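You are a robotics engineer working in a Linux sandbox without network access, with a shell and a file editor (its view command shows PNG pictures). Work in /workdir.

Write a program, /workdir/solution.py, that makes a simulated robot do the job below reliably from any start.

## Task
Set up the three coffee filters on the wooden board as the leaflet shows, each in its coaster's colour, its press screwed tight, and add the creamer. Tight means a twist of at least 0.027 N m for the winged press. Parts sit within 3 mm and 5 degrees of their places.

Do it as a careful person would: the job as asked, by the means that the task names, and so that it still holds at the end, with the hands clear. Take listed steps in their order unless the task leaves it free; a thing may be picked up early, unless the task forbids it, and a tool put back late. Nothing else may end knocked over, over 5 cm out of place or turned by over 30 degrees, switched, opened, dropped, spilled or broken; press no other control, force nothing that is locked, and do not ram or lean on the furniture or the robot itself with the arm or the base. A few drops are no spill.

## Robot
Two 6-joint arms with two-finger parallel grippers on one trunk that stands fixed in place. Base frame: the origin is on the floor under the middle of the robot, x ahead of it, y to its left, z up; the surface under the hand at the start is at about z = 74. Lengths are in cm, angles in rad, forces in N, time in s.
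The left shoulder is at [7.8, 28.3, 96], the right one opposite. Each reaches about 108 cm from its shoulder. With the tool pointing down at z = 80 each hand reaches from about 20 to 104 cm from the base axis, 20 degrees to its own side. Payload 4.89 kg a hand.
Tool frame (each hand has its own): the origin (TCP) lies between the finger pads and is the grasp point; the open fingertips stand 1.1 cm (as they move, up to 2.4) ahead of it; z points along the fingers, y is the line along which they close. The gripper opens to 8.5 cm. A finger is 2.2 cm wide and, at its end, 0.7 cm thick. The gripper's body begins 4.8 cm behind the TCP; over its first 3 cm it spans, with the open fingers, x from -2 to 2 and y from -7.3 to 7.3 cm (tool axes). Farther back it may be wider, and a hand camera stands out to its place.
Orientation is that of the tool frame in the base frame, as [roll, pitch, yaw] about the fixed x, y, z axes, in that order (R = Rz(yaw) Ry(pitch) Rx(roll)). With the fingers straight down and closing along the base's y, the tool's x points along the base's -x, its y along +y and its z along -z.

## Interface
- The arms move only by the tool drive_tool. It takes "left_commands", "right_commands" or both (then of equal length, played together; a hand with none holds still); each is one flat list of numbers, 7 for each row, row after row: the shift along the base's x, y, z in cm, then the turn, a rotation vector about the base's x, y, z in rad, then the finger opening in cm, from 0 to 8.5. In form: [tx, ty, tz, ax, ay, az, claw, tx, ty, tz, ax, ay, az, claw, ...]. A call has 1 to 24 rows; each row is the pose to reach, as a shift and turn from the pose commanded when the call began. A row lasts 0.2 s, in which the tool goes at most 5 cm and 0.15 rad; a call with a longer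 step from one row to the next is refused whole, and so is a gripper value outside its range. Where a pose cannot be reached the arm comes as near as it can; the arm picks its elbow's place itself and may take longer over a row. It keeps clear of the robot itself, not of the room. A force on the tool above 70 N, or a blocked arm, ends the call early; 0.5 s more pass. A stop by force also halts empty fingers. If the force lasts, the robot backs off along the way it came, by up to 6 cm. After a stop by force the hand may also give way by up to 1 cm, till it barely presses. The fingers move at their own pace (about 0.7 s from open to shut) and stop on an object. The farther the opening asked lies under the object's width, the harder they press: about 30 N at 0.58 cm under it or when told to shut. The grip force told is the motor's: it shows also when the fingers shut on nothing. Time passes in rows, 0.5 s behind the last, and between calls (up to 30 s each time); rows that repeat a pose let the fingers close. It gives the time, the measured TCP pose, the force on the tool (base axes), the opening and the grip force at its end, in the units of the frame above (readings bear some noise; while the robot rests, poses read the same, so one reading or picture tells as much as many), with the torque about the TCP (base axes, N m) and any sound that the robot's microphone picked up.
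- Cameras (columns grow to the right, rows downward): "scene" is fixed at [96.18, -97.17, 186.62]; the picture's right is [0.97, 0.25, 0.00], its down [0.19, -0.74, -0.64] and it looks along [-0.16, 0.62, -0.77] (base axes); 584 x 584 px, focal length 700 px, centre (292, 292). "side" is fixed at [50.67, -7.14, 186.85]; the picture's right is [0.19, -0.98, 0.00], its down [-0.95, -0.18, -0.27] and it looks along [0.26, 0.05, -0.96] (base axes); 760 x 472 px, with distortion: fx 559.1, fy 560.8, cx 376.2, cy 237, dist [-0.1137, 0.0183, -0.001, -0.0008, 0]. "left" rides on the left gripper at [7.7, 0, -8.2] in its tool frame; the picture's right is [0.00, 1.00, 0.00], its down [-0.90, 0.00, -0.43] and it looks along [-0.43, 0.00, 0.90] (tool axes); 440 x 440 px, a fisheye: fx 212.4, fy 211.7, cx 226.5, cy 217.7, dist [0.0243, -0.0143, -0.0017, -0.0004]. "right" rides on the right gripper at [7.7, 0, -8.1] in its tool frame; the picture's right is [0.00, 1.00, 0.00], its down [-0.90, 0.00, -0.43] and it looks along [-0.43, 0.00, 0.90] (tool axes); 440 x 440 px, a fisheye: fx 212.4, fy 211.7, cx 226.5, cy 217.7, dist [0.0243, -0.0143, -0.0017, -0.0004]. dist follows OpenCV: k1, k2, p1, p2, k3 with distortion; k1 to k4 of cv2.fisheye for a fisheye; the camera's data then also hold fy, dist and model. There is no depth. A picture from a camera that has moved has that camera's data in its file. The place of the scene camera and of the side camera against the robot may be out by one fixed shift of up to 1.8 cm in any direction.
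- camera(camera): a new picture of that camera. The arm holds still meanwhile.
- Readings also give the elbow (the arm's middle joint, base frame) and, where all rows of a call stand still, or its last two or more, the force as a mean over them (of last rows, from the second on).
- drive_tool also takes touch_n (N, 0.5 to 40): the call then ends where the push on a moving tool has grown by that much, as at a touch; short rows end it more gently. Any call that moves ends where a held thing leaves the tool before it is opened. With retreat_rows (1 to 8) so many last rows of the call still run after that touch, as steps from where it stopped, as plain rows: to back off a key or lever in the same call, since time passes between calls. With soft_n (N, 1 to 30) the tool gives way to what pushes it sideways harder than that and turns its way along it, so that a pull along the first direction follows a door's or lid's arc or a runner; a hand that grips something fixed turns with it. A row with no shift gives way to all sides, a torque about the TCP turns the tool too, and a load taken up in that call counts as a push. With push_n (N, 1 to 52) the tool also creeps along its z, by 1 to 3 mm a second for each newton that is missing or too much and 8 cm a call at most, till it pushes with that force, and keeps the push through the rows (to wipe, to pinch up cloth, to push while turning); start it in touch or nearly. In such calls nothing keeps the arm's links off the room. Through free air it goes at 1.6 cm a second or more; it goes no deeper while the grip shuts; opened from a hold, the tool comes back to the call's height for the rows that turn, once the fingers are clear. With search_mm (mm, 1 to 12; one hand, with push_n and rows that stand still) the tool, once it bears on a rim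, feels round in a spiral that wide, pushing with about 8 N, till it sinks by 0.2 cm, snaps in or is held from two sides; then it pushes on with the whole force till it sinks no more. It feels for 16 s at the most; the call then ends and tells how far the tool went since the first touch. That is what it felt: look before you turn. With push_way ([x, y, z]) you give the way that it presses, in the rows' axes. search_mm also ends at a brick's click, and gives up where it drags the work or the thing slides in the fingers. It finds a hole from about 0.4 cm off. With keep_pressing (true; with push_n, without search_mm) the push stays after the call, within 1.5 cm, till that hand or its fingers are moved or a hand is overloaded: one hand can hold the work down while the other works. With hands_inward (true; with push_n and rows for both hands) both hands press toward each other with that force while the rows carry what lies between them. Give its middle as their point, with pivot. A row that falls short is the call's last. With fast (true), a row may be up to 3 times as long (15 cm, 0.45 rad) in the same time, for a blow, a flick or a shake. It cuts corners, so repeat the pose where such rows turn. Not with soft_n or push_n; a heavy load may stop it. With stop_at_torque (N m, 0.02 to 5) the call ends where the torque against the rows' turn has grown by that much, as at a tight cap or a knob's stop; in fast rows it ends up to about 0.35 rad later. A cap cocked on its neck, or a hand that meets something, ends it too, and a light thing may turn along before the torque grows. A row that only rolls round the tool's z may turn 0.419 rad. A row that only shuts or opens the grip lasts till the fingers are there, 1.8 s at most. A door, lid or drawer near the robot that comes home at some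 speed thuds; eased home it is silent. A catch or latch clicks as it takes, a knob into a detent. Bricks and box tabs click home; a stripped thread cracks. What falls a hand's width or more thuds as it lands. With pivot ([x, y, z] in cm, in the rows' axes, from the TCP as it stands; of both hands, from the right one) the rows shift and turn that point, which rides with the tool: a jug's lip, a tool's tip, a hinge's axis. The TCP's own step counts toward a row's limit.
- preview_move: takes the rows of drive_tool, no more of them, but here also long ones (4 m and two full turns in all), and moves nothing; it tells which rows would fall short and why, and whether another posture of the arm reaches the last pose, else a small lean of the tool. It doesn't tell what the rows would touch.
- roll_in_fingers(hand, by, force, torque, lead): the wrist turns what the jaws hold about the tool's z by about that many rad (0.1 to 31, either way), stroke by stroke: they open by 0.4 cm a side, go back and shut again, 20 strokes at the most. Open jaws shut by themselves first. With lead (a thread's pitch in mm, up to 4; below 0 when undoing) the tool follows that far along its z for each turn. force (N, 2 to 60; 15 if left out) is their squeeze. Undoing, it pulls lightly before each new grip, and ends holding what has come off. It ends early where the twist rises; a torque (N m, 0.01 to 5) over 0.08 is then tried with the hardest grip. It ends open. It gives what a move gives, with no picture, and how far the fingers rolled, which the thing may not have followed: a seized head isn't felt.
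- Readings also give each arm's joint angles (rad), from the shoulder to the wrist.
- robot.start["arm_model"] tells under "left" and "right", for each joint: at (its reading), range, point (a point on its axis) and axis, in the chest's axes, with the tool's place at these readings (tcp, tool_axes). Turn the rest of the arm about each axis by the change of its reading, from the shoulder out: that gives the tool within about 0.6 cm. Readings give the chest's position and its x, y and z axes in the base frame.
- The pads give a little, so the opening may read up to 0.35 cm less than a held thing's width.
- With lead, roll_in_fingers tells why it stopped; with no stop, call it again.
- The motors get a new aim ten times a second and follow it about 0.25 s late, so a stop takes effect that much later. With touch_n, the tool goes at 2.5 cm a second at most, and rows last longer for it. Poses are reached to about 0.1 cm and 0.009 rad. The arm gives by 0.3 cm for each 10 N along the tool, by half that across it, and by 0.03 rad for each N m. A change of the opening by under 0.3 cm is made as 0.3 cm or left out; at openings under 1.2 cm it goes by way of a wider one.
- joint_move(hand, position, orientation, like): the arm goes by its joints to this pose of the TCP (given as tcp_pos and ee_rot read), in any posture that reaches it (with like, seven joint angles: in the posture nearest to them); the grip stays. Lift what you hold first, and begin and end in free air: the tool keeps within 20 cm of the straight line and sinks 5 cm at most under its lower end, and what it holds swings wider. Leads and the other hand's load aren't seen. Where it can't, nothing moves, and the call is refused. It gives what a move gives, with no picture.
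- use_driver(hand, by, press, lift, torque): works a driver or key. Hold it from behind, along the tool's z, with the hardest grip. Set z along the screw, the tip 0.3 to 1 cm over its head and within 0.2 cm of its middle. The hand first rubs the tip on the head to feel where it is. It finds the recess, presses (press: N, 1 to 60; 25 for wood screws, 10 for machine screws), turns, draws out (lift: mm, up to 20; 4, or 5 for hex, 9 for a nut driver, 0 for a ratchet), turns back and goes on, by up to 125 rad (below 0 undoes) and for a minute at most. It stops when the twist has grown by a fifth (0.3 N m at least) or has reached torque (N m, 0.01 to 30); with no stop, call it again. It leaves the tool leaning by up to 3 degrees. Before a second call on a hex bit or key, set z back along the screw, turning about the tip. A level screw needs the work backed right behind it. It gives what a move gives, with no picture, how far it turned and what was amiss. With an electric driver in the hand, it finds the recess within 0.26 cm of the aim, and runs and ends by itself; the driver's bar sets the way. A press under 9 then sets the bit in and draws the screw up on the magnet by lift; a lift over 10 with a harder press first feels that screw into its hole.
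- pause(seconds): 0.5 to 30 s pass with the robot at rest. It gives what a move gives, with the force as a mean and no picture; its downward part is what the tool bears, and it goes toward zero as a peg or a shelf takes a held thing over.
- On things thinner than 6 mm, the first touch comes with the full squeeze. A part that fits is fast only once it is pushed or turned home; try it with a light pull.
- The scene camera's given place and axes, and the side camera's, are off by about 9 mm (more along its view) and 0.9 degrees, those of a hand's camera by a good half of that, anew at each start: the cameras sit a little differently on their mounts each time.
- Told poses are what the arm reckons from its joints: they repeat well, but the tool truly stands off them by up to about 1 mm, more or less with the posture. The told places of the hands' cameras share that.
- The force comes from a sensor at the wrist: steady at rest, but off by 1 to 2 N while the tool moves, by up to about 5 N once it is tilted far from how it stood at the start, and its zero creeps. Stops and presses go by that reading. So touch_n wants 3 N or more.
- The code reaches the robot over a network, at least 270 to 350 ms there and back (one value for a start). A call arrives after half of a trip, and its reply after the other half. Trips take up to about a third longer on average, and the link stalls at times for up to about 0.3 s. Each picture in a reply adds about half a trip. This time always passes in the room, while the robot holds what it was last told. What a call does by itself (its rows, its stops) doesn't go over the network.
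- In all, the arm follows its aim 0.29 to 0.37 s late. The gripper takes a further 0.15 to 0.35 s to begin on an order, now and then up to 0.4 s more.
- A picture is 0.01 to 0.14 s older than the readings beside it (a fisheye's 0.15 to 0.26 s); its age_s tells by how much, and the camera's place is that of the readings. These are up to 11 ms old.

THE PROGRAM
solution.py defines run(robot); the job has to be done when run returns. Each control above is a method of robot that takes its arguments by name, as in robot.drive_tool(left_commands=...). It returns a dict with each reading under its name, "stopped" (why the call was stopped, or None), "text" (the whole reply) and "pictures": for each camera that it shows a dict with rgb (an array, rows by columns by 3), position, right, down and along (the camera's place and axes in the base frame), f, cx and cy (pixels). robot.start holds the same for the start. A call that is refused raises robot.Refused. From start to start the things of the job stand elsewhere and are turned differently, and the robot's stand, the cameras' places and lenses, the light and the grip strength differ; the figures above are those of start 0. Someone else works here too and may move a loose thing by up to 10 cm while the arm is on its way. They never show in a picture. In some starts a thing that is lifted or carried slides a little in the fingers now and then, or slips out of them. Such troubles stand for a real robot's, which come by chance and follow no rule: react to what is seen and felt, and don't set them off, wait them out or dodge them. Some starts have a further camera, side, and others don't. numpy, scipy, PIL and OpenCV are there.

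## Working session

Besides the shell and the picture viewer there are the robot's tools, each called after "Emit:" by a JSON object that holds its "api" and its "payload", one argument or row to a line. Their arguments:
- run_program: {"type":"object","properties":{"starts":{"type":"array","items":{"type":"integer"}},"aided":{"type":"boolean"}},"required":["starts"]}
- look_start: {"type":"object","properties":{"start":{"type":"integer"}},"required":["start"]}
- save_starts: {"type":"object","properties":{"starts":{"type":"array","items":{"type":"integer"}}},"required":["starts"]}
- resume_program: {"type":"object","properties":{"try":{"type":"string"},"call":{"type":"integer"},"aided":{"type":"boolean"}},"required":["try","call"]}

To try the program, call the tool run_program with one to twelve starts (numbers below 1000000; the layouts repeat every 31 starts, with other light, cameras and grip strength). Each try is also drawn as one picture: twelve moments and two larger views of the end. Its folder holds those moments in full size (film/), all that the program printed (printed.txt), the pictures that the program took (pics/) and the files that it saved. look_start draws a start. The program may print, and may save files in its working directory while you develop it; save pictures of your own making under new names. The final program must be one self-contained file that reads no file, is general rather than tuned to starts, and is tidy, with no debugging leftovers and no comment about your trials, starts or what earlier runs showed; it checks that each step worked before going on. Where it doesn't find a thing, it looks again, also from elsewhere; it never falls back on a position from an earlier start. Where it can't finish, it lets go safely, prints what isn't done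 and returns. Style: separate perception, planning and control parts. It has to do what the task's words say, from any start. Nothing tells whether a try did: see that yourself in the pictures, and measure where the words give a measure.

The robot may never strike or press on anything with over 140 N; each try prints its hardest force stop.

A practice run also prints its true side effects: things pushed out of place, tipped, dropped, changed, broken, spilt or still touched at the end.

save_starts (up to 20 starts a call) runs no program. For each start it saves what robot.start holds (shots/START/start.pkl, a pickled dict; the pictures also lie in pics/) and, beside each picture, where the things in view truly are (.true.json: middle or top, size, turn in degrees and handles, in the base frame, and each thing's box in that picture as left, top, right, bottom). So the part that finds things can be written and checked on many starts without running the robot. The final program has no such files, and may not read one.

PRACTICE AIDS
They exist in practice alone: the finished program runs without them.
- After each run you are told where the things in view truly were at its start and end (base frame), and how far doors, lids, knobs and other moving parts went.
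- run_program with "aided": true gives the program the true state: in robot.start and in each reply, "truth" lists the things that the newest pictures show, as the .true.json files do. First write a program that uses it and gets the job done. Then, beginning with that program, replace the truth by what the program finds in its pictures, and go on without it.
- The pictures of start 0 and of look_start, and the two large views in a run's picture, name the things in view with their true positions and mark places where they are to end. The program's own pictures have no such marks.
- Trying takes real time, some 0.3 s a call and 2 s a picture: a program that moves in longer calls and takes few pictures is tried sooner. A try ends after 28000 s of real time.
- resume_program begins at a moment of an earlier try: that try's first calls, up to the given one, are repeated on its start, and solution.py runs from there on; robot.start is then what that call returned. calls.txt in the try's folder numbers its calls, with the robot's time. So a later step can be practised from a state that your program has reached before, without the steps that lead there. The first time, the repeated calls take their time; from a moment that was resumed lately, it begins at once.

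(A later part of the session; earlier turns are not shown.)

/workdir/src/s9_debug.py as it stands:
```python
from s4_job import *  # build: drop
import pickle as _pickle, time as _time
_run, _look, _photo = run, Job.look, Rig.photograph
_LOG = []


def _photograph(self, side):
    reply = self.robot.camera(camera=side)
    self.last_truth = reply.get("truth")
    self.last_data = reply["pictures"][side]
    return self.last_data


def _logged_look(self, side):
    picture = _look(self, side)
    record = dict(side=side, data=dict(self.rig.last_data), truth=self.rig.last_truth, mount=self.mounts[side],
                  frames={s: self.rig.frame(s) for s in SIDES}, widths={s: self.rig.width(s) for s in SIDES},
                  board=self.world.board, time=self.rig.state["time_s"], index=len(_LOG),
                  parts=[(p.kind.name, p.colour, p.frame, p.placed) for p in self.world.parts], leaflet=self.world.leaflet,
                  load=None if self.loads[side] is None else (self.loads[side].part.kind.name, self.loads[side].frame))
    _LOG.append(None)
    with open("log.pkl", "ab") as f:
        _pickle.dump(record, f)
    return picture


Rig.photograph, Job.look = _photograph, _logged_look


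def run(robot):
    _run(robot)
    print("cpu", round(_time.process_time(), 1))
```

```bash
cd /workdir && ls && wc -l src/*.py && cat build.py && cat src/s0_model.py
```

```text
build.py
dev
pics
runs
shots
solution.py
src
start0
tmp
  364 src/s0_model.py
  453 src/s1_perception.py
  372 src/s2_planning.py
  118 src/s3_control.py
  410 src/s4_job.py
   32 src/s9_debug.py
 1749 total
import sys,glob,re
files=sorted(glob.glob('/workdir/src/s[0-8]*.py'))+([] if 'final' in sys.argv else ['/workdir/src/s9_debug.py'])+[a for a in sys.argv[1:] if a.endswith('.py')]
parts=[''.join(l for l in open(f) if '# build: drop' not in l).strip('\n') for f in files]
open('/workdir/solution.py','w').write('\n\n\n'.join(parts)+'\n')
print(sum(p.count('\n') for p in parts),'lines')
"""Sets up three Vietnamese coffee filters and a creamer on their board.

The program has five parts: models (shapes of the things, the arms and the
workplace), perception, planning, control and the job itself.
Lengths are in cm and angles in rad; a "frame" is a 4 x 4 pose in the base frame.
"""
import itertools
from collections import namedtuple

import cv2
import numpy as np
from scipy.spatial.transform import Rotation

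# ============================================================================
# Models
# ============================================================================

SIDES = ("left", "right")
COLOURS = ("red", "gold", "blue")
DEG = np.pi / 180
X, Y, Z = np.eye(3)
DOWN = np.diag([-1.0, 1.0, -1.0])

TABLE = 74.0
BOARD_HEIGHT = 1.8
COASTER_HEIGHT = 1.2

# The workplace, measured from the middle coaster (x ahead, y along the row).
COASTER_PLACES = (10.5, 0.0, -10.5)
CREAMER_PLACE = -18.0
BOARD_SPAN = ((-6.2, 6.2), (-22.5, 17.0))
TABLE_SPAN = ((-32.0, 53.0), (-62.5, 57.5))
RAILING_Y, RAILING_TOP = -65.0, 39.0
LEAFLET_WIDTH, LEAFLET_LENGTH, LEAFLET_FOOT, LEAFLET_LEAN = 42.0, 29.7, 1.0, 30 * DEG


class Trouble(Exception):
    """A step did not work; the job may try it again."""


def shift(x=0.0, y=0.0, z=0.0):
    frame = np.eye(4)
    frame[:3, 3] = x, y, z
    return frame


def turn(vector):
    frame = np.eye(4)
    frame[:3, :3] = Rotation.from_rotvec(vector).as_matrix()
    return frame


def nudge(step):
    """The frame of a small shift (first three numbers) and turn (last three)."""
    return shift(*step[:3]) @ turn(step[3:6])


def inverse(frame):
    return np.linalg.inv(frame)


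def carry(frame, points):
    """Points given in a frame (or in a stack of frames), seen from outside it."""
    return points @ np.swapaxes(frame[..., :3, :3], -1, -2) + frame[..., None, :3, 3]


def unit(vectors):
    return vectors / (np.linalg.norm(vectors, axis=-1, keepdims=True) + 1e-12)


def wrap(angle, period=2 * np.pi):
    return (angle + period / 2) % period - period / 2


def heading(vector):
    return np.arctan2(vector[1], vector[0])


def tilt_of(frame):
    return np.arccos(np.clip(frame[2, 2], -1, 1))


def tool_frames(poses):
    """Frames of tool poses given as (x, y, z, heading, lean, roll)."""
    poses = np.atleast_2d(poses)
    frames = np.tile(np.eye(4), (len(poses), 1, 1))
    frames[:, :3, :3] = Rotation.from_euler("ZYX", poses[:, 3:] * [1, -1, 1]).as_matrix() @ DOWN
    frames[:, :3, 3] = poses[:, :3]
    return frames


def tool_frame(*pose):
    return tool_frames(np.pad(pose, (0, 6 - len(pose))))[0]


def circle(radius, z, count):
    angles = np.linspace(0, 2 * np.pi, count, endpoint=False)
    return np.column_stack([radius * np.cos(angles), radius * np.sin(angles), np.full(count, z)])


class Barrel:
    """A cylinder or cone stump about the z axis of its frame, open on top if it has a bore."""

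    def __init__(self, r0, z0, r1, z1, bore=None, frame=np.eye(4)):
        self.r0, self.z0, self.r1, self.z1 = r0, z0, r1, z1
        self.frame, self.back = frame, inverse(frame)
        self.corners = carry(frame, np.vstack([circle(r0, z0, 20), circle(r1, z1, 20)]))
        low, high = self.corners[:20], self.corners[20:]
        profile = [0 * low + low.mean(0), low, high, 0 * high + high.mean(0)]
        self.facets = np.vstack([np.stack([a, np.roll(a, -1, 0), np.roll(b, -1, 0), b], axis=1)
                                 for a, b in zip(profile, profile[1:])])
        rims = [(r0, z0), (r1, z1)] + ([(bore, z1)] if bore else [])
        self.rims = np.vstack([circle(r, z, max(12, int(20 * r))) for r, z in rims])

    def outline(self, eye):
        """Points and tangents of the rims and of the two flanks seen from the eye."""
        eye = carry(self.back, eye[None])[0]
        points, tangents = [self.rims], [unit(np.cross(Z, self.rims))]
        slope = (self.r1 - self.r0) / (self.z1 - self.z0)
        cosine = (self.r0 + slope * (eye[2] - self.z0)) / (np.hypot(*eye[:2]) + 1e-9)
        levels = np.arange(self.z0 + 0.25, self.z1 - 0.2, 0.3)[:, None]
        for sign in (-1, 1) if abs(cosine) < 0.9 else ():
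            angle = heading(eye) + sign * np.arccos(cosine)
            out = np.array([np.cos(angle), np.sin(angle), 0])
            points.append((self.r0 + slope * (levels - self.z0)) * out + levels * Z)
            tangents.append(np.tile(unit(slope * out + Z), (len(levels), 1)))
        return carry(self.frame, np.vstack(points)), np.vstack(tangents) @ self.frame[:3, :3].T

    def hides(self, points, eye, skin=0.04):
        start = carry(self.back, points)
        way = carry(self.back, eye[None]) - start + 1e-9
        a = (way[:, :2] ** 2).sum(1)
        b = (way[:, :2] * start[:, :2]).sum(1)
        c = (start[:, :2] ** 2).sum(1) - (min(self.r0, self.r1) - skin) ** 2
        root = np.sqrt(np.maximum(b * b - a * c, 0))
        ends = (np.array([[self.z0 + skin], [self.z1 - skin]]) - start[:, 2]) / way[:, 2]
        enter = np.maximum(np.maximum((-b - root) / a, ends.min(0)), 0)
        return np.minimum((-b + root) / a, ends.max(0)) > enter


class Block:
    """A box between two corners."""

    def __init__(self, low, high):
        self.low, self.high = np.array(low), np.array(high)
        self.corners = np.array(list(itertools.product(*zip(low, high))))
        self.facets = self.corners[[[0, 1, 3, 2], [4, 6, 7, 5], [0, 4, 5, 1], [2, 3, 7, 6], [0, 2, 6, 4], [1, 5, 7, 3]]]
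        points, tangents = [], []
        for first, second in itertools.combinations(self.corners, 2):
            if np.count_nonzero(second - first) == 1:
                count = max(2, int(np.linalg.norm(second - first) / 0.25))
                points.append(np.linspace(first, second, count + 2)[1:-1])
                tangents.append(np.tile(unit(second - first), (count, 1)))
        self.edges = np.vstack(points), np.vstack(tangents)

    def outline(self, _eye):
        return self.edges

    def hides(self, points, eye, skin=0.04):
        ends = (np.array([[self.low + skin], [self.high - skin]]) - points) / (eye - points + 1e-9)
        return ends.max(0).min(1) > np.maximum(ends.min(0).max(1), 0)


class Kind:
    """A shape with its foot at the origin and its axis along z.

    width and band: how thick it is where it is gripped, and between which heights.
    seat: the height of its foot over the table once it is set up.
    sink: how deep it goes into (or over) what bears it.
    """

    def __init__(self, name, solids, width=0.0, band=(0, 0), seat=0.0, sink=0.0):
        self.name, self.solids = name, solids
        self.width, self.band, self.seat, self.sink = width, band, seat, sink
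        self.corners = np.vstack([solid.corners for solid in solids])
        self.height = self.corners[:, 2].max()
        self.radius = np.hypot(*self.corners[:, :2].T).max()

    def outline(self, eye):
        """Edge points that the shape itself does not hide from the eye, and their tangents."""
        points, tangents = map(np.vstack, zip(*(solid.outline(eye) for solid in self.solids)))
        seen = ~np.any([solid.hides(points, eye) for solid in self.solids], axis=0)
        return points[seen], tangents[seen]


KNOBS = [Barrel(0.43, 2.5, 0.43, 3.5, frame=shift(z=3.65) @ turn(Y * angle))
         for angle in (-90 * DEG, 90 * DEG)]
COASTER = Kind("coaster", [Barrel(3.29, 0, 3.29, COASTER_HEIGHT, bore=2.585)])
SMALL_COASTER = Kind("coaster", [Barrel(2.6, 0, 2.6, COASTER_HEIGHT, bore=2.085)])
GLASS = Kind("glass", [Barrel(2.5, 0, 2.85, 7.5, bore=2.6)], 5.64, (4.8, 7.5), 1.8, 1.2)
CREAMER = Kind("creamer", [Barrel(2.0, 0, 2.05, 5.0, bore=1.8), Barrel(2.28, 3.4, 2.28, 4.2)],
               4.56, (2.6, 4.4), 1.8, 1.2)
PLATE = Kind("drip plate", [Barrel(2.4, 0, 2.4, 0.8), Barrel(4.1, 0.8, 4.1, 0.95),
                            Barrel(2.89, 0.95, 2.89, 1.87, bore=2.64)], 5.8, (1.15, 1.87), 8.55, 0.8)
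CUP = Kind("cup", [Barrel(2.5, 0, 2.53, 5.5, bore=2.32)] + KNOBS, 5.07, (3.0, 5.5), 9.55, 0.9)
PRESS = Kind("press", [Barrel(2.15, 0, 2.15, 0.2), Barrel(0.55, 0.2, 0.55, 1.7),
                       Barrel(0.47, 1.7, 0.47, 3.7), Block((-1.1, -0.3, 3.7), (1.1, 0.3, 5.2))], 0.6, (3.9, 5.2), 11.8, 3.25)
LID = Kind("lid", [Barrel(2.88, 0, 2.88, 0.85), Barrel(2.6, 0.85, 2.42, 2.3),
                   Barrel(0.8, 2.3, 0.8, 3.6), Barrel(0.8, 3.6, 0.55, 3.9)], 1.6, (2.55, 3.9), 14.4, 0.65)


def resting(kind, rotation):
    """The frame of a shape so turned, lying on z = 0 with its middle over the origin."""
    frame = rotation @ shift(z=-kind.height / 2)
    return shift(z=-carry(frame, kind.corners)[:, 2].min()) @ frame


UPRIGHT = np.eye(4)
PRESS_ON_EDGE = resting(PRESS, turn(Y * 101.5 * DEG))
PRESS_ON_FLAT = resting(PRESS, turn(Y * 109.8 * DEG) @ turn(Z * 90 * DEG))


def all_round(rest, span=360, step=15):
    return [turn(Z * angle * DEG) @ rest for angle in range(0, span, step)]


# The ways in which each kind may stand or lie on the table.
RESTS = {kind: [[UPRIGHT]] for kind in (GLASS, CREAMER, PLATE, CUP, LID)}
RESTS[PRESS] = [all_round(PRESS_ON_EDGE) + all_round(PRESS_ON_FLAT), all_round(UPRIGHT, 180, 30)]
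ALL_PARTS = ([(GLASS, "grey")] * 3 + [(CREAMER, "grey")] + [(PRESS, "grey")] * 3
             + list(itertools.product((PLATE, CUP, LID), COLOURS)))


class Part:
    """One loose thing; colour is "grey" for those that belong to no set."""

    def __init__(self, kind, colour, frame):
        self.kind, self.colour, self.frame = kind, colour, frame
        self.placed = False

    def __str__(self):
        return self.kind.name if self.colour == "grey" else f"{self.colour} {self.kind.name}"

    @property
    def middle(self):
        return (self.frame @ shift(z=self.kind.height / 2))[:3, 3]

    @property
    def upright(self):
        return tilt_of(self.frame) < 20 * DEG

    def cylinders(self):
        """Upright cylinders (x, y, radius, bottom, top) that enclose it."""
        found = []
        for solid in self.kind.solids:
            points = carry(self.frame, solid.corners)
            centre = points[:, :2].mean(0)
            radius = np.linalg.norm(points[:, :2] - centre, axis=1).max()
            found.append((*centre, radius, points[:, 2].min(), points[:, 2].max()))
        return found


def rest_of(part):
    """A part's frame as if its middle were over the origin of the table."""
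    return shift(*-part.middle[:2], -TABLE) @ part.frame


class World:
    """What is known of the table: frames of the board and the leaflet, and the parts."""

    def __init__(self):
        self.board = None
        self.colours = None
        self.leaflet = None
        self.parts = []

    def coaster(self, colour):
        """The frame on the table under the coaster of that colour; "grey" is the creamer's."""
        return self.board @ shift(y=CREAMER_PLACE if colour == "grey"
                                  else COASTER_PLACES[self.colours.index(colour)])

    def furniture(self):
        """The board and the leaflet with its stand, as small convex clouds of points."""
        (front, back), (right, left) = BOARD_SPAN
        cuts = np.linspace(right, left, 7)
        clouds = [carry(self.board, np.array(list(itertools.product((front, 0, back), ends, (0, BOARD_HEIGHT + 0.4)))))
                  for ends in zip(cuts, cuts[1:])]
        if self.leaflet is not None:
            cuts, ups = np.linspace(-0.5, 0.5, 7) * (LEAFLET_WIDTH + 1), np.linspace(-1.5, LEAFLET_LENGTH, 6)
            for ends, span in itertools.product(zip(cuts, cuts[1:]), zip(ups, ups[1:])):
                face = [(up * np.sin(LEAFLET_LEAN), LEAFLET_FOOT + up * np.cos(LEAFLET_LEAN)) for up in span]
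                profile = face + [(20.0, 0.0)]
                clouds.append(carry(self.leaflet, np.array([(x, y, z) for y in ends for x, z in profile])))
        return clouds


def fingertip(width):
    """How far the fingertips stand ahead of the TCP at this opening."""
    return 1.11 + 5.8 * (np.sqrt(1 - (0.641 - (8.5 - width) / 11.4) ** 2) - 0.7675)


Piece = namedtuple("Piece", "centres radius finger")


def hand_pieces(width):
    """The gripper in its tool frame, as convex clusters of equal spheres."""
    tip, half = fingertip(width), width / 2
    swing = 0.8 * (1 - width / 8.5) - 0.12
    crank = (3.06 + 3.17 * np.cos(swing), -8.34 + 3.17 * np.sin(swing))
    knuckle, hinge = (half + 2.57, tip - 5.1), (half + 0.77, tip - 4.45)
    pad = list(itertools.product((half, half + 0.75), tip - np.linspace(0, 3.75, 4)))
    links = [(pad, (-1.1, 0, 1.1), 0.0, True),
             ([(half + 0.6, tip - 3.0), hinge, knuckle], (-0.8, 0.8), 0.6, True),
             (np.linspace(knuckle, crank, 3), (-0.6, 0.6), 0.9, False),
             ([crank, (3.06, -8.34)], (0,), 1.4, False),
             (np.linspace(hinge, (1.32, -7.74), 3), (-1.3, 1.3), 0.7, False)]
    pieces = [Piece(np.array([(x, sign * y, z) for x in xs for y, z in profile]), radius, finger)
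              for sign in (-1, 1) for profile, xs, radius, finger in links]
    bodies = [(list(itertools.product((-1.2, 1.2), (-1.8, 1.8), [-7.7])), 2.6),
              ([(0, 0, -11.2), (0, 0, -14.2)], 4.4), ([(8.6, 0, -10.0), (5.0, 0, -12.5)], 3.2), ([(-5.5, 0, -11.0)], 3.2)]
    return pieces + [Piece(np.array(centres, float), radius, False) for centres, radius in bodies]


class Arm:
    """Closed-form kinematics of one arm, elbow up; the right arm mirrors the left."""

    BASE = np.array([6.0, 42.0, 96.0])
    UPPER, FORE, WRIST_SIDE, WRIST_DROP, TOOL = 42.5, 39.22, 13.35, 10.0, 24.2
    LOW = np.array([-2.9, -1.6, 0.16, -1.1, 0.3, -2.98])
    HIGH = np.array([2.9, 1.9, 2.8, 4.7, 2.84, 2.98])
    # Sphere radii: upper arm and elbow, forearm, wrist.
    RADII = np.repeat([6.5, 4.5, 4.8], [6, 9, 10])
    WRIST = 15

    def __init__(self, side):
        self.sign = 1 if side == "left" else -1

    def solve(self, frames):
        """Per tool frame: its margin to the joint limits, the heading that has
        the last joint in mid range, and the centres of the arm's spheres."""
        mirror = np.array([1.0, self.sign, 1.0])
        along, across = frames[:, :3, 2] * mirror, frames[:, :3, 0] * mirror
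        wrist = frames[:, :3, 3] * mirror - self.TOOL * along
        reach = (wrist - self.BASE).T
        swing = heading(reach) + np.arcsin(np.minimum(self.WRIST_SIDE / np.hypot(*reach[:2]), 1))
        out = np.column_stack([np.cos(swing), np.sin(swing), 0 * swing])
        aside = np.cross(Z, out)
        link = unit(np.cross(along, aside))
        end = wrist - self.WRIST_DROP * link
        far, high = ((end - self.BASE) * out).sum(1), end[:, 2] - self.BASE[2]
        cosine = (far ** 2 + high ** 2 - self.UPPER ** 2 - self.FORE ** 2) / (2 * self.UPPER * self.FORE)
        bend = np.arccos(np.clip(cosine, -1, 1))
        pitch = np.arctan2(far, high) - np.arctan2(self.FORE * np.sin(bend), self.UPPER + self.FORE * np.cos(bend))
        nod = pitch + bend - np.arctan2(-link[:, 2], (link * out).sum(1))
        roll = np.arctan2((across * np.cross(along, link)).sum(1), -(across * link).sum(1))
        joints = np.column_stack([swing, pitch, bend, nod, np.arccos(-(along * aside).sum(1)), roll])
        margin = np.minimum(joints - self.LOW, self.HIGH - joints).min(1)
        margin = np.where(cosine > 1, margin - (cosine - 1), margin)
        elbow = self.BASE + self.UPPER * (np.sin(pitch)[:, None] * out + np.cos(pitch)[:, None] * Z)
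        chain = [(self.BASE - 13.8 * aside + 0.3 * (elbow - self.BASE), elbow - 13.8 * aside, 5), (elbow - 6 * aside,) * 2 + (1,),
                 (elbow - 0.7 * aside, end + 12.65 * aside, 9), (end + 15 * aside, end + 4 * aside, 4),
                 (end - 2.3 * link, wrist - 4 * link, 3), (wrist - 2.3 * along, wrist + 6 * along, 3)]
        centres = np.concatenate([np.linspace(a, b, count, axis=1) for a, b, count in chain], axis=1)
        return margin, self.sign * (swing + roll), centres * mirror

    def poses(self, frames):
        """Tool frames as (x, y, z, heading, lean, roll), the heading unwound as the wrist has it."""
        angles = Rotation.from_matrix(frames[:, :3, :3] @ DOWN).as_euler("ZYX") * [1, -1, 1]
        unwound = self.solve(frames)[1]
        angles[:, 0] = unwound + wrap(angles[:, 0] - unwound)
        return np.column_stack([frames[:, :3, 3], angles])


ARMS = {side: Arm(side) for side in SIDES}
```

```bash
cd /workdir && cat src/s1_perception.py
```

```text
from s0_model import *  # build: drop

# ============================================================================
# Perception
# ============================================================================

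BALL = unit(np.array([way for way in itertools.product((-1.0, 0.0, 1.0), repeat=3) if any(way)])) * 1.05
FIELD = 57 * DEG


def ramp(values, low, high):
    return np.clip((values - low) / (high - low), 0, 1)


def sample(image, pixels):
    """The image at pixel positions of any shape (..., 2); zero outside it."""
    grid = pixels.reshape(-1, pixels.shape[-2], 2).astype(np.float32)
    return cv2.remap(image, grid[..., 0], grid[..., 1], cv2.INTER_LINEAR).reshape(pixels.shape[:-1] + image.shape[2:])


class Picture:
    """A hand camera's picture, with what in it is robot, what is table, and the colour of each pixel."""

    def __init__(self, data, robot_pieces, mount, world):
        self.focal, self.centre = np.array([data["f"], data["fy"]]), np.array([data["cx"], data["cy"]])
        self.distortion = np.append(np.asarray(data["dist"])[::-1], 1.0)
        self.told = shift(*data["position"])
        self.told[:3, :3] = np.column_stack([data["right"], data["down"], data["along"]])
        self.rgb, self.shape = data["rgb"], data["rgb"].shape[:2]
        self.robot = [(centres[:, None] + radius * BALL).reshape(-1, 3) for centres, radius in robot_pieces]
        self.interpret(mount, world)

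    def interpret(self, mount, world):
        """Reads the picture with what is now known of the camera's mount and of the table."""
        self.frame = self.told @ mount
        self.back, self.eye = inverse(self.frame), self.frame[:3, 3]
        offsets = (np.dstack(np.meshgrid(*map(np.arange, self.shape[::-1]))) - self.centre) / self.focal
        angles = np.linspace(0, 1.6, 400)
        angle = np.interp(np.linalg.norm(offsets, axis=-1), angles * np.polyval(self.distortion, angles ** 2), angles)
        rays = np.dstack([unit(offsets) * np.sin(angle)[..., None], np.cos(angle)]) @ self.frame[:3, :3].T
        ground = self.eye + rays * ((TABLE - self.eye[2]) / np.minimum(rays[..., 2], -1e-3))[..., None]
        self.clear = (angle < FIELD) & ~self.silhouette(self.robot, 3)
        if world.board is None:
            self.table = self.clear & (np.abs(ground[..., 0] - 72) < 25) & (np.abs(ground[..., 1]) < 45)
        else:
            local = carry(inverse(world.board), ground)[..., :2]
            low, high = np.transpose(TABLE_SPAN)
            self.table = self.clear & ((local > low + 0.8) & (local < high - 0.8)).all(-1)
            self.table &= ~self.silhouette(world.furniture(), 2)
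        self.read_colours()

    def lens(self, points):
        """Pixels of points given in the camera's frame."""
        angle = np.arctan2(np.linalg.norm(points[..., :2], axis=-1), points[..., 2])
        radius = angle * np.polyval(self.distortion, np.minimum(angle, 1.2) ** 2)
        return unit(points[..., :2]) * radius[..., None] * self.focal + self.centre

    def project(self, points):
        return self.lens(points @ self.back[:3, :3].T + self.back[:3, 3])

    def silhouette(self, clouds, grown=0):
        """The pixels that convex clouds of points cover, grown by so many pixels."""
        mask = np.zeros(self.shape, np.uint8)
        for cloud in clouds:
            local = carry(self.back, cloud)
            local = local[unit(local)[:, 2] > np.cos(85 * DEG)]
            if len(local) > 2:
                cv2.fillConvexPoly(mask, cv2.convexHull(np.round(self.lens(local) * 16).astype(np.int32)), 1, shift=4)
        return cv2.dilate(mask, np.ones((2 * grown + 1,) * 2)) > 0

    def covered(self, parts, grown=0):
        return self.silhouette([carry(part.frame, solid.corners) for part in parts for solid in part.kind.solids], grown)

    def read_colours(self):
        """Sorts pixels by how their hue differs from the table's, which takes out light and colour cast."""
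        rgb = self.rgb.astype(np.float32) + 3
        smooth = np.log(cv2.GaussianBlur(rgb, (0, 0), 0.9))
        logs = np.dstack([smooth[..., 0] - smooth[..., 1], smooth[..., 2] - smooth[..., 1], smooth.mean(-1)])
        wood = np.median(logs[self.table if self.table.sum() > 500 else self.clear], axis=0)
        self.image = cv2.GaussianBlur(rgb, (0, 0), 0.6) / np.float32(np.exp(wood[2]))
        self.hues = logs - wood
        red, blue = self.hues[..., 0], self.hues[..., 1]
        self.tints = {"red": ramp(red, 0.2, 0.4) * ramp(blue, -0.55, -0.3),
                      "gold": ramp(-blue, 0.22, 0.4),
                      "blue": ramp(blue - red, 0.7, 1.0)}
        self.tints["grey"] = ramp(blue - red, 0.06, 0.16) * (1 - self.tints["blue"])
        self.wood = np.clip(1 - sum(self.tints.values()), 0, 1)

    def sharpness(self, point):
        """Pixels per square cm of a level surface at the point; zero where the view is poor."""
        way = self.eye - point
        distance = np.linalg.norm(way)
        if way[2] < 0.35 * distance or not sample(self.clear.view(np.uint8), self.project(point + 2 * BALL)).any():
            return 0.0
        return self.focal.prod() * way[2] / distance ** 3


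# A shape to be seen in a picture: its frame is in the camera's, and below the floor it is hidden.
Outline = namedtuple("Outline", "picture usable kind frame floor", defaults=[-1.0])
Fit = namedtuple("Fit", "values support count")


def fit_edges(place, start, spread, reaches):
    """Moves outlines onto the edges in pictures.

    place(values) lists the outlines. spread: how far each value is expected to lie from its
    start. reaches: how far, in cm, each round looks for an edge. The support is the share of
    the outlines that met one.
    """
    values, prior = np.array(start, float), np.diag(1 / np.array(spread, float) ** 2)
    for reach in reaches:
        varied = [place(values + step) for step in 1e-4 * np.eye(len(values))]
        slopes, offsets, weights = [np.zeros((0, len(values)))], [np.zeros(0)], [np.zeros(0)]
        for index, (picture, usable, kind, frame, floor) in enumerate(place(values)):
            points, tangents = kind.outline(inverse(frame)[:3, 3])
            pixels = picture.lens(carry(frame, points))
            seen = (sample(usable.view(np.uint8), pixels) > 0) & (points[:, 2] > floor)
            if not seen.any():
                continue
            points, tangents, pixels = points[seen], tangents[seen], pixels[seen]
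            normals = unit(picture.lens(carry(frame, points + 0.01 * tangents)) - pixels)[:, ::-1] * [-1, 1]
            scale = picture.focal[0] / np.linalg.norm(frame[:3, 3])
            offset, weight = nearest_edges(picture.image, pixels, normals, max(0.9, reach * scale))
            slopes.append(np.column_stack([((picture.lens(carry(other[index].frame, points)) - pixels) * normals).sum(1)
                                           for other in varied]) / 1e-4)
            offsets.append(offset)
            weights.append(weight)
        slope, offset, weight = map(np.concatenate, (slopes, offsets, weights))
        values += np.linalg.solve(slope.T @ (slope * weight[:, None]) + prior,
                                  slope.T @ (weight * offset) - prior @ (values - start))
    return Fit(values, weight.mean() if len(weight) else 0.0, len(weight))


def nearest_edges(image, pixels, normals, reach):
    """Offsets along the normals to the best edge nearby, and how much to trust each."""
    steps = np.arange(-3 * reach - 1, 3 * reach + 1.01, 0.25)
    profiles = sample(image, pixels[:, None] + steps[:, None] * normals[:, None])
    change = np.linalg.norm(profiles[:, 6:] - profiles[:, :-6], axis=2)
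    peaks = change[:, 1:-1] * ((change[:, 1:-1] >= change[:, 2:]) & (change[:, 1:-1] > change[:, :-2]))
    steps = steps[4:-4]
    scores = peaks ** 2 / (peaks ** 2 + 0.12 ** 2) * np.exp(-(steps / reach) ** 2 / 2)
    return steps[scores.argmax(1)], scores.max(1)


def find_coasters(picture):
    """The board's frame and the colours of its three large coasters in their order, or None."""
    cell = 0.25
    xs, ys = np.arange(50, 100, cell), np.arange(-45, 45, cell)
    pixels = picture.project(np.dstack([*np.meshgrid(xs, ys, indexing="ij"),
                                        np.full((len(xs), len(ys)), TABLE + BOARD_HEIGHT + COASTER_HEIGHT)]))
    radius = np.hypot(*np.meshgrid(*[np.arange(-20, 21) * cell] * 2))
    ring, hole, round_it = (radius > 2.5) & (radius < 3.3), radius < 1.5, (radius > 4.2) & (radius < 5)
    template = ring / ring.sum() - hole / hole.sum() - round_it / round_it.sum()
    scores = {colour: cv2.dilate(cv2.filter2D(sample(picture.tints[colour] * picture.clear, pixels), -1, template),
                                 np.ones((3, 3))) for colour in COLOURS}
    best = (0.35, None)
    for angle, order in itertools.product(np.arange(-12, 13, 2) * DEG, itertools.permutations(COLOURS)):
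        along = np.array([-np.sin(angle), np.cos(angle)]) / cell
        row = [np.roll(scores[colour], np.round(-place * along).astype(int), (0, 1))
               for colour, place in zip(order, COASTER_PLACES)]
        total = (np.min(row, axis=0) + np.mean(row, axis=0)) / 2
        i, j = np.unravel_index(total.argmax(), total.shape)
        if total[i, j] > best[0]:
            best = (total[i, j], (shift(xs[i], ys[j], TABLE) @ turn(Z * angle), order))
    return best[1]


def calibrate(pictures, board):
    """The true mounts of the hand cameras and the board's frame, from views of the coasters."""
    sides = list(pictures)
    coasters = [(COASTER, y) for y in COASTER_PLACES] + [(SMALL_COASTER, CREAMER_PLACE)]

    def unpack(values):
        return (board @ shift(*values[:2]) @ turn(Z * values[2]),
                {side: nudge(values[3 + 6 * i:]) for i, side in enumerate(sides)})

    def place(values):
        frame, mounts = unpack(values)
        seen = [(picture, inverse(picture.told @ mounts[side]) @ frame) for side in sides for picture in pictures[side]]
        return [Outline(picture, picture.clear, kind, local @ shift(0, y, BOARD_HEIGHT))
                for picture, local in seen for kind, y in coasters]

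    spread = [1.0, 1.0, 0.05] + ([0.4] * 3 + [0.008] * 3) * len(sides)
    fit = fit_edges(place, np.zeros(len(spread)), spread, (1.0, 1.0, 0.8, 0.8, 0.6, 0.6, 0.35, 0.35, 0.2, 0.15, 0.1, 0.1))
    return (*unpack(fit.values), fit.support)


def find_leaflet(pictures, board):
    """The frame under the middle of the leaflet's lower edge: paper just inside its border, wood just outside."""
    def border(inset):
        half = LEAFLET_WIDTH / 2 - inset
        flat = ([(y, inset) for y in np.linspace(-18, 18, 13)]
                + [(y, up) for y in (-half, half) for up in np.linspace(2, 14, 6)])
        return np.array([(up * np.sin(LEAFLET_LEAN), y, LEAFLET_FOOT + up * np.cos(LEAFLET_LEAN)) for y, up in flat])

    frame = board @ shift(x=25)
    for step, count in ((2.5, 4), (1.0, 3), (0.4, 3)):
        steps = np.arange(-count, count + 1) * step
        frames = np.array([frame @ shift(x, y) @ turn(Z * angle * 1.5 * DEG)
                           for x, y, angle in itertools.product(steps, repeat=3)])
        score = sum(sign * sample((2 * picture.wood - 1) * picture.table,
                                  picture.project(carry(frames, border(-sign * step)))).sum(1)
                    for picture in pictures for sign in (-1, 1))
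        frame = frames[score.argmax()]
    return frame


Sighting = namedtuple("Sighting", "gain quality kind frame")
CELL = 0.2


def evidence(picture, colour, others):
    """Per pixel: 1 where it has the colour, -1 where it is bare table, 0 where it tells nothing."""
    return (picture.tints[colour] - picture.wood) * (picture.table & ~picture.covered(others, 2))


def best_views(pictures, point, count):
    ranked = sorted(((picture.sharpness(point), index) for index, picture in enumerate(pictures)), reverse=True)
    return [index for sharpness, index in ranked[:count] if sharpness > 0]


def template(kind, frame, eye, half):
    """The silhouette that the eye sees on the level z = 0, in cells: 1 where it shows the thing's colour.

    A polished press mirrors the table in the faces that throw the view downwards; they are 2.
    """
    def cells(points):
        flat = eye + (points - eye) * eye[2] / np.maximum(eye[2] - points[..., 2:], 2.0)
        return np.round((flat[..., :2] / CELL + half) * 16).astype(np.int32)

    layers = np.zeros((2 * half + 1, 2 * half + 1), np.uint8)
    for solid in kind.solids if (eye - frame[:3, 3]) @ frame[:3, 2] > 0 else kind.solids[::-1]:
        cv2.fillConvexPoly(layers, cv2.convexHull(cells(carry(frame, solid.corners))), 1 + (kind is PRESS), shift=4)
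        if kind is PRESS:
            facets = solid.facets @ frame[:3, :3].T + frame[:3, 3]
            normals = unit(np.cross(facets[:, 2] - facets[:, 0], facets[:, 3] - facets[:, 1]))
            sight = unit(eye - frame[:3, 3])
            facing = normals @ sight
            gleaming = (facing > 0) & (2 * facing * normals[:, 2] - sight[2] > 0.05)
            cv2.fillPoly(layers, list(cells(facets[gleaming])), 1, shift=4)
    return layers


def match_silhouettes(pictures, maps, kind, rests, spot, reach=3.0):
    """For each way the kind may rest near the spot: where its silhouettes fit the evidence best."""
    corners = carry(rests[0], kind.corners)
    level = corners[:, 2].mean()
    centre, span = np.append(spot, TABLE + level), int(reach / CELL)
    gains, areas = np.zeros((2, len(rests), 2 * span + 1, 2 * span + 1))
    for index in best_views(pictures, centre, 4):
        picture, eye = pictures[index], pictures[index].eye - centre
        stretch = np.abs(corners[:, 2] - level).max() * (np.hypot(*eye[:2]) + 4) / max(eye[2] - level, 2.0)
        half = int(min(np.hypot(*corners[:, :2].T).max() + stretch + 0.5, 12) / CELL)
        steps = np.arange(-half - span, half + span + 1) * CELL
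        patch = sample(maps[index], picture.project(centre + np.dstack(np.meshgrid(steps, steps, [0.0]))))
        mirrored = np.maximum(0.6 * patch, 0.06 * patch)
        weight = picture.sharpness(centre) * CELL ** 2
        for number, rest in enumerate(rests):
            layers = template(kind, shift(z=-level) @ rest, eye, half)
            for layer, values in ((1, patch), (2, mirrored))[:1 + (kind is PRESS)]:
                shape = (layers == layer).astype(np.float32)
                gains[number] += weight * cv2.matchTemplate(values, shape, cv2.TM_CCORR)
                areas[number] += weight * cv2.matchTemplate(np.abs(values), shape, cv2.TM_CCORR)
    found = []
    for rest, gain, area in zip(rests, gains, areas):
        peak = np.unravel_index(gain.argmax(), gain.shape)
        top = np.argwhere(gain >= gain[peak] - 0.03 * abs(gain[peak]))
        middle = top[np.abs(top - peak).max(1) <= 3].mean(0)[::-1]
        frame = shift(*(spot + (middle - span) * CELL), TABLE) @ rest
        found.append(Sighting(gain[peak], gain[peak] / (area[peak] + 20), kind, frame))
    return found


def coloured_spots(pictures, maps, board):
    """Places on the table where the views agree that something of the colour stands."""
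    cell = 0.5
    xs, ys = (np.arange(*span, cell) for span in TABLE_SPAN)
    points = carry(board, np.dstack([*np.meshgrid(xs, ys, indexing="ij"), np.full((len(xs), len(ys)), 1.4)]))
    total, weights = 0.0, 1e-2
    for picture, values in zip(pictures, maps):
        way = picture.eye - points
        values = sample(values, picture.project(points)) * picture.focal.prod() * way[..., 2] / np.linalg.norm(way, axis=-1) ** 3
        total, weights = total + np.maximum(values, 0), weights + np.abs(values)
    share = cv2.GaussianBlur(ramp(total / (weights + 2), 0.3, 0.7), (0, 0), 1.2 / cell)
    peaks = np.argwhere((share >= cv2.dilate(share, np.ones((9, 9)))) & (share > 0.05))
    spots = []
    for peak in sorted(map(tuple, peaks), key=lambda peak: -share[peak]):
        if all(np.linalg.norm(points[peak][:2] - spot) > 2.5 for spot in spots):
            spots.append(points[peak][:2])
    return spots[:8]


def in_front(picture, part, others):
    """The usable pixels for a part: no robot, and none of the parts that stand nearer to the camera."""
    distance = np.linalg.norm(part.middle - picture.eye)
    return picture.clear & ~picture.covered(
        [other for other in others if other is not part and np.linalg.norm(other.middle - picture.eye) < distance], 2)


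def fit_on_table(pictures, part, others, reaches=(0.2, 0.15, 0.12, 0.08, 0.05)):
    """Refines where a part stands or lies on the table. Returns its frame and the fit."""
    views = [(pictures[i], in_front(pictures[i], part, others)) for i in best_views(pictures, part.middle, 3)]
    spot = shift(*part.middle)
    rest = inverse(spot) @ part.frame

    def frame(values):
        return spot @ shift(*values[:2]) @ turn(Z * values[2]) @ rest

    fit = fit_edges(lambda values: [Outline(picture, usable, part.kind, picture.back @ frame(values))
                                    for picture, usable in views],
                    np.zeros(3), (0.5, 0.5, 0.2 if part.kind is PRESS or not part.upright else 1e-4), reaches)
    return frame(fit.values), fit


def turned_to_knobs(pictures, cup):
    """The cup's frame, turned about its axis to where its dark knobs stand out from what is beside them."""
    frames = np.array([cup.frame @ turn(Z * angle) for angle in np.arange(0, 360, 2) * DEG])
    points = carry(frames, np.array(list(itertools.product((2.85, 3.1, 3.35), (-0.2, 0, 0.2), (3.5, 3.8)))))
    back, score = inverse(cup.frame), np.zeros(len(frames))
    for picture in (pictures[index] for index in best_views(pictures, cup.middle, 3)):
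        pixels = picture.project(points)
        hidden = CUP.solids[0].hides(carry(back, points).reshape(-1, 3), carry(back, picture.eye[None])[0])
        seen = ~hidden.reshape(len(frames), -1) * sample(picture.clear.view(np.uint8), pixels)
        hues = sample(picture.hues, pixels)
        strange = np.hypot(hues[..., 0] + 0.15, hues[..., 1] - 0.2) + 0.7 * hues[..., 2]
        beside = np.minimum(np.roll(strange, 9, 0), np.roll(strange, -9, 0))
        score += np.sqrt(picture.sharpness(cup.middle)) * (np.clip(beside - strange, -0.1, 0.6) * seen).sum(1)
    return frames[sum(np.roll(score, step + half) for step in range(-2, 3) for half in (0, 90)).argmax()]


def settle_on(pictures, sightings, colour, others):
    """Of rival sightings at one place, the part whose outline meets the most edges."""
    rivals = []
    for sighting in sightings:
        alike = any(rival.kind is sighting.kind and rival.frame[:3, 2] @ sighting.frame[:3, 2] > 0.9
                    and abs(rival.frame[:3, 0] @ sighting.frame[:3, 0]) > 0.8 for rival in rivals)
        if not alike and sighting.gain > 0.55 * sightings[0].gain and len(rivals) < 6:
            rivals.append(sighting)
    best, best_score = None, -np.inf
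    for rival in rivals:
        part = Part(rival.kind, colour, rival.frame)
        if part.kind is CUP and part.upright:
            part.frame = turned_to_knobs(pictures, part)
        part.frame, fit = fit_on_table(pictures, part, others)
        score = fit.support + 0.3 * rival.gain / sightings[0].gain
        if fit.support > 0.25 and score > best_score:
            best, best_score = part, score
            best.note = (round(rival.gain), round(rival.quality, 2), round(fit.support, 2))  # build: drop
    return best


def find_parts(pictures, world, wanted):
    """Those of the wanted (kind, colour) that the pictures show, beside the parts already known.

    The presses come last: they are faint, and would be seen in any other grey thing.
    """
    found, wanted = [], list(wanted)
    for colour, presses in [(colour, False) for colour in (*COLOURS, "grey")] + [("grey", True)]:
        progress = True
        while progress and (kinds := {kind for kind, tint in wanted if tint == colour and (kind is PRESS) == presses}):
            maps = [evidence(picture, colour, world.parts + found) for picture in pictures]
            places = [sorted((sighting for kind in kinds for rests in RESTS[kind]
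                              for sighting in match_silhouettes(pictures, maps, kind, rests, spot)),
                             key=lambda sighting: -sighting.gain)
                      for spot in coloured_spots(pictures, maps, world.board)]
            progress = False
            for sightings in sorted(places, key=lambda sightings: -sightings[0].gain):
                sightings = [sighting for sighting in sightings
                             if sighting.quality > (0.35 if presses else 0.45) and (sighting.kind, colour) in wanted
                             and sighting.gain > max(25, 0.5 * sightings[0].gain)
                             and not any(overlap(sighting, part) for part in world.parts + found)]
                part = settle_on(pictures, sightings, colour, world.parts + found) if sightings else None
                if part is not None:
                    found.append(part)
                    wanted.remove((part.kind, colour))
                    progress = True
    return found


def overlap(sighting, part):
    middle = (sighting.frame @ shift(z=sighting.kind.height / 2))[:2, 3]
    return np.linalg.norm(middle - part.middle[:2]) < 0.75 * (sighting.kind.radius + part.kind.radius)


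def is_gone(picture, part, others):
    """Whether the picture clearly shows bare table where the part was."""
    if picture.sharpness(part.middle) < 25:
        return False
    values = evidence(picture, part.colour, [other for other in others if other is not part])
    shown = np.abs(values[picture.covered([part])]).sum() / picture.sharpness(part.middle)
    sighting = match_silhouettes([picture], [values], part.kind, [rest_of(part)], part.middle[:2], 0.6)[0]
    return shown > 2.0 * part.kind.radius ** 2 and sighting.quality < (0.25 if part.kind is PRESS else 0.35)


def find_again(picture, part, others):
    """The frame of a part that is still about where it was, or None."""
    others = [other for other in others if other is not part]
    rests = [rest_of(part)]
    if not part.upright or part.kind is PRESS:
        rests = [turn(Z * angle * DEG) @ rests[0] for angle in range(-30, 31, 6)]
    sightings = match_silhouettes([picture], [evidence(picture, part.colour, others)], part.kind, rests, part.middle[:2])
    best = max(sightings, key=lambda sighting: sighting.gain)
    if best.quality < 0.35:
        return None
    fits = [fit_on_table([picture], Part(part.kind, part.colour, frame), others) for frame in (part.frame, best.frame)]
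    frame, fit = max(fits, key=lambda entry: entry[1].support)
    if fit.support < 0.25:
        return None
    return turned_to_knobs([picture], Part(CUP, part.colour, frame)) if part.kind is CUP and part.upright else frame


def fit_pose(picture, usable, kind, frame, spread, starts=(np.zeros(6),), floor=-1.0, axes=np.eye(4),
             reaches=(0.2, 0.15, 0.12, 0.08, 0.05, 0.05)):
    """Refines a frame by small shifts and turns along the given axes, from the best of several starts.

    The first start is the expected one, and is kept unless another fits clearly better.
    """
    def moved(values):
        return axes @ nudge(values) @ inverse(axes) @ frame

    fits = [fit_edges(lambda values: [Outline(picture, usable, kind, picture.back @ moved(values), floor)],
                      start, spread, reaches) for start in starts]
    fit = max(fits, key=lambda fit: fit.support + 0.04 * (fit is fits[0]))
    return moved(fit.values), fit


def fit_in_hand(picture, tool, part, others):
    """The frame of the held part, which may have slid or swung between the pads."""
    down = -tool[2, :3]
    slides = [np.append(depth * down, np.zeros(3)) for depth in (0, 0.35, 0.7, 1.1, -0.35)]
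    swings = [np.array([0, 0, 0, 0, angle * DEG, 0]) for angle in (-16, -8, 8, 16)]
    return fit_pose(picture, in_front(picture, part, others), part.kind, part.frame,
                    (0.08, 0.05, 0.08, 0.002, 0.012, 0.002), slides + swings, axes=tool)


def fit_on_stack(picture, part, others, loose=False):
    """The frame of a part on its coaster or stack; if loose, it may also sit high or askew."""
    spread = (0.3, 0.3, 0.25, 0.04, 0.04, 1e-4) if loose else (0.3, 0.3, 0.05, 1e-4, 1e-4, 1e-4)
    starts = [np.zeros(6)] + [np.append(step, np.zeros(3)) for step in circle(0.3, 0, 4)]
    if loose:
        starts += [np.array([0, 0, 0.4, *(0.14 * way[:2]), 0]) for way in circle(1, 0, 4)] + [0.9 * np.eye(6)[2]]
    floor = part.kind.sink - 0.05 if part.kind in (GLASS, CREAMER, PLATE, CUP) else -1.0
    return fit_pose(picture, in_front(picture, part, others), part.kind, part.frame, spread, starts, floor,
                    shift(*part.frame[:3, 3]))


def fit_in_cup(picture, press, cup):
    """The frame of a press that stands in a cup, with its wing at any heading."""
    opening = picture.silhouette([carry(cup.frame, circle(2.2, CUP.height, 20))])
    above = picture.silhouette([carry(press.frame, np.vstack([circle(1.3, z, 12) for z in (3.6, 5.6)]))])
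    starts = [np.array([0, 0, lift, 0, 0, angle * DEG]) for lift in (0, 0.6) for angle in range(0, 180, 15)]
    return fit_pose(picture, picture.clear & (opening | above), PRESS, press.frame, (0.1, 0.1, 0.2, 0.02, 0.02, 0.2),
                    starts, axes=shift(*press.frame[:3, 3]), reaches=(0.15, 0.1, 0.08, 0.05))
```

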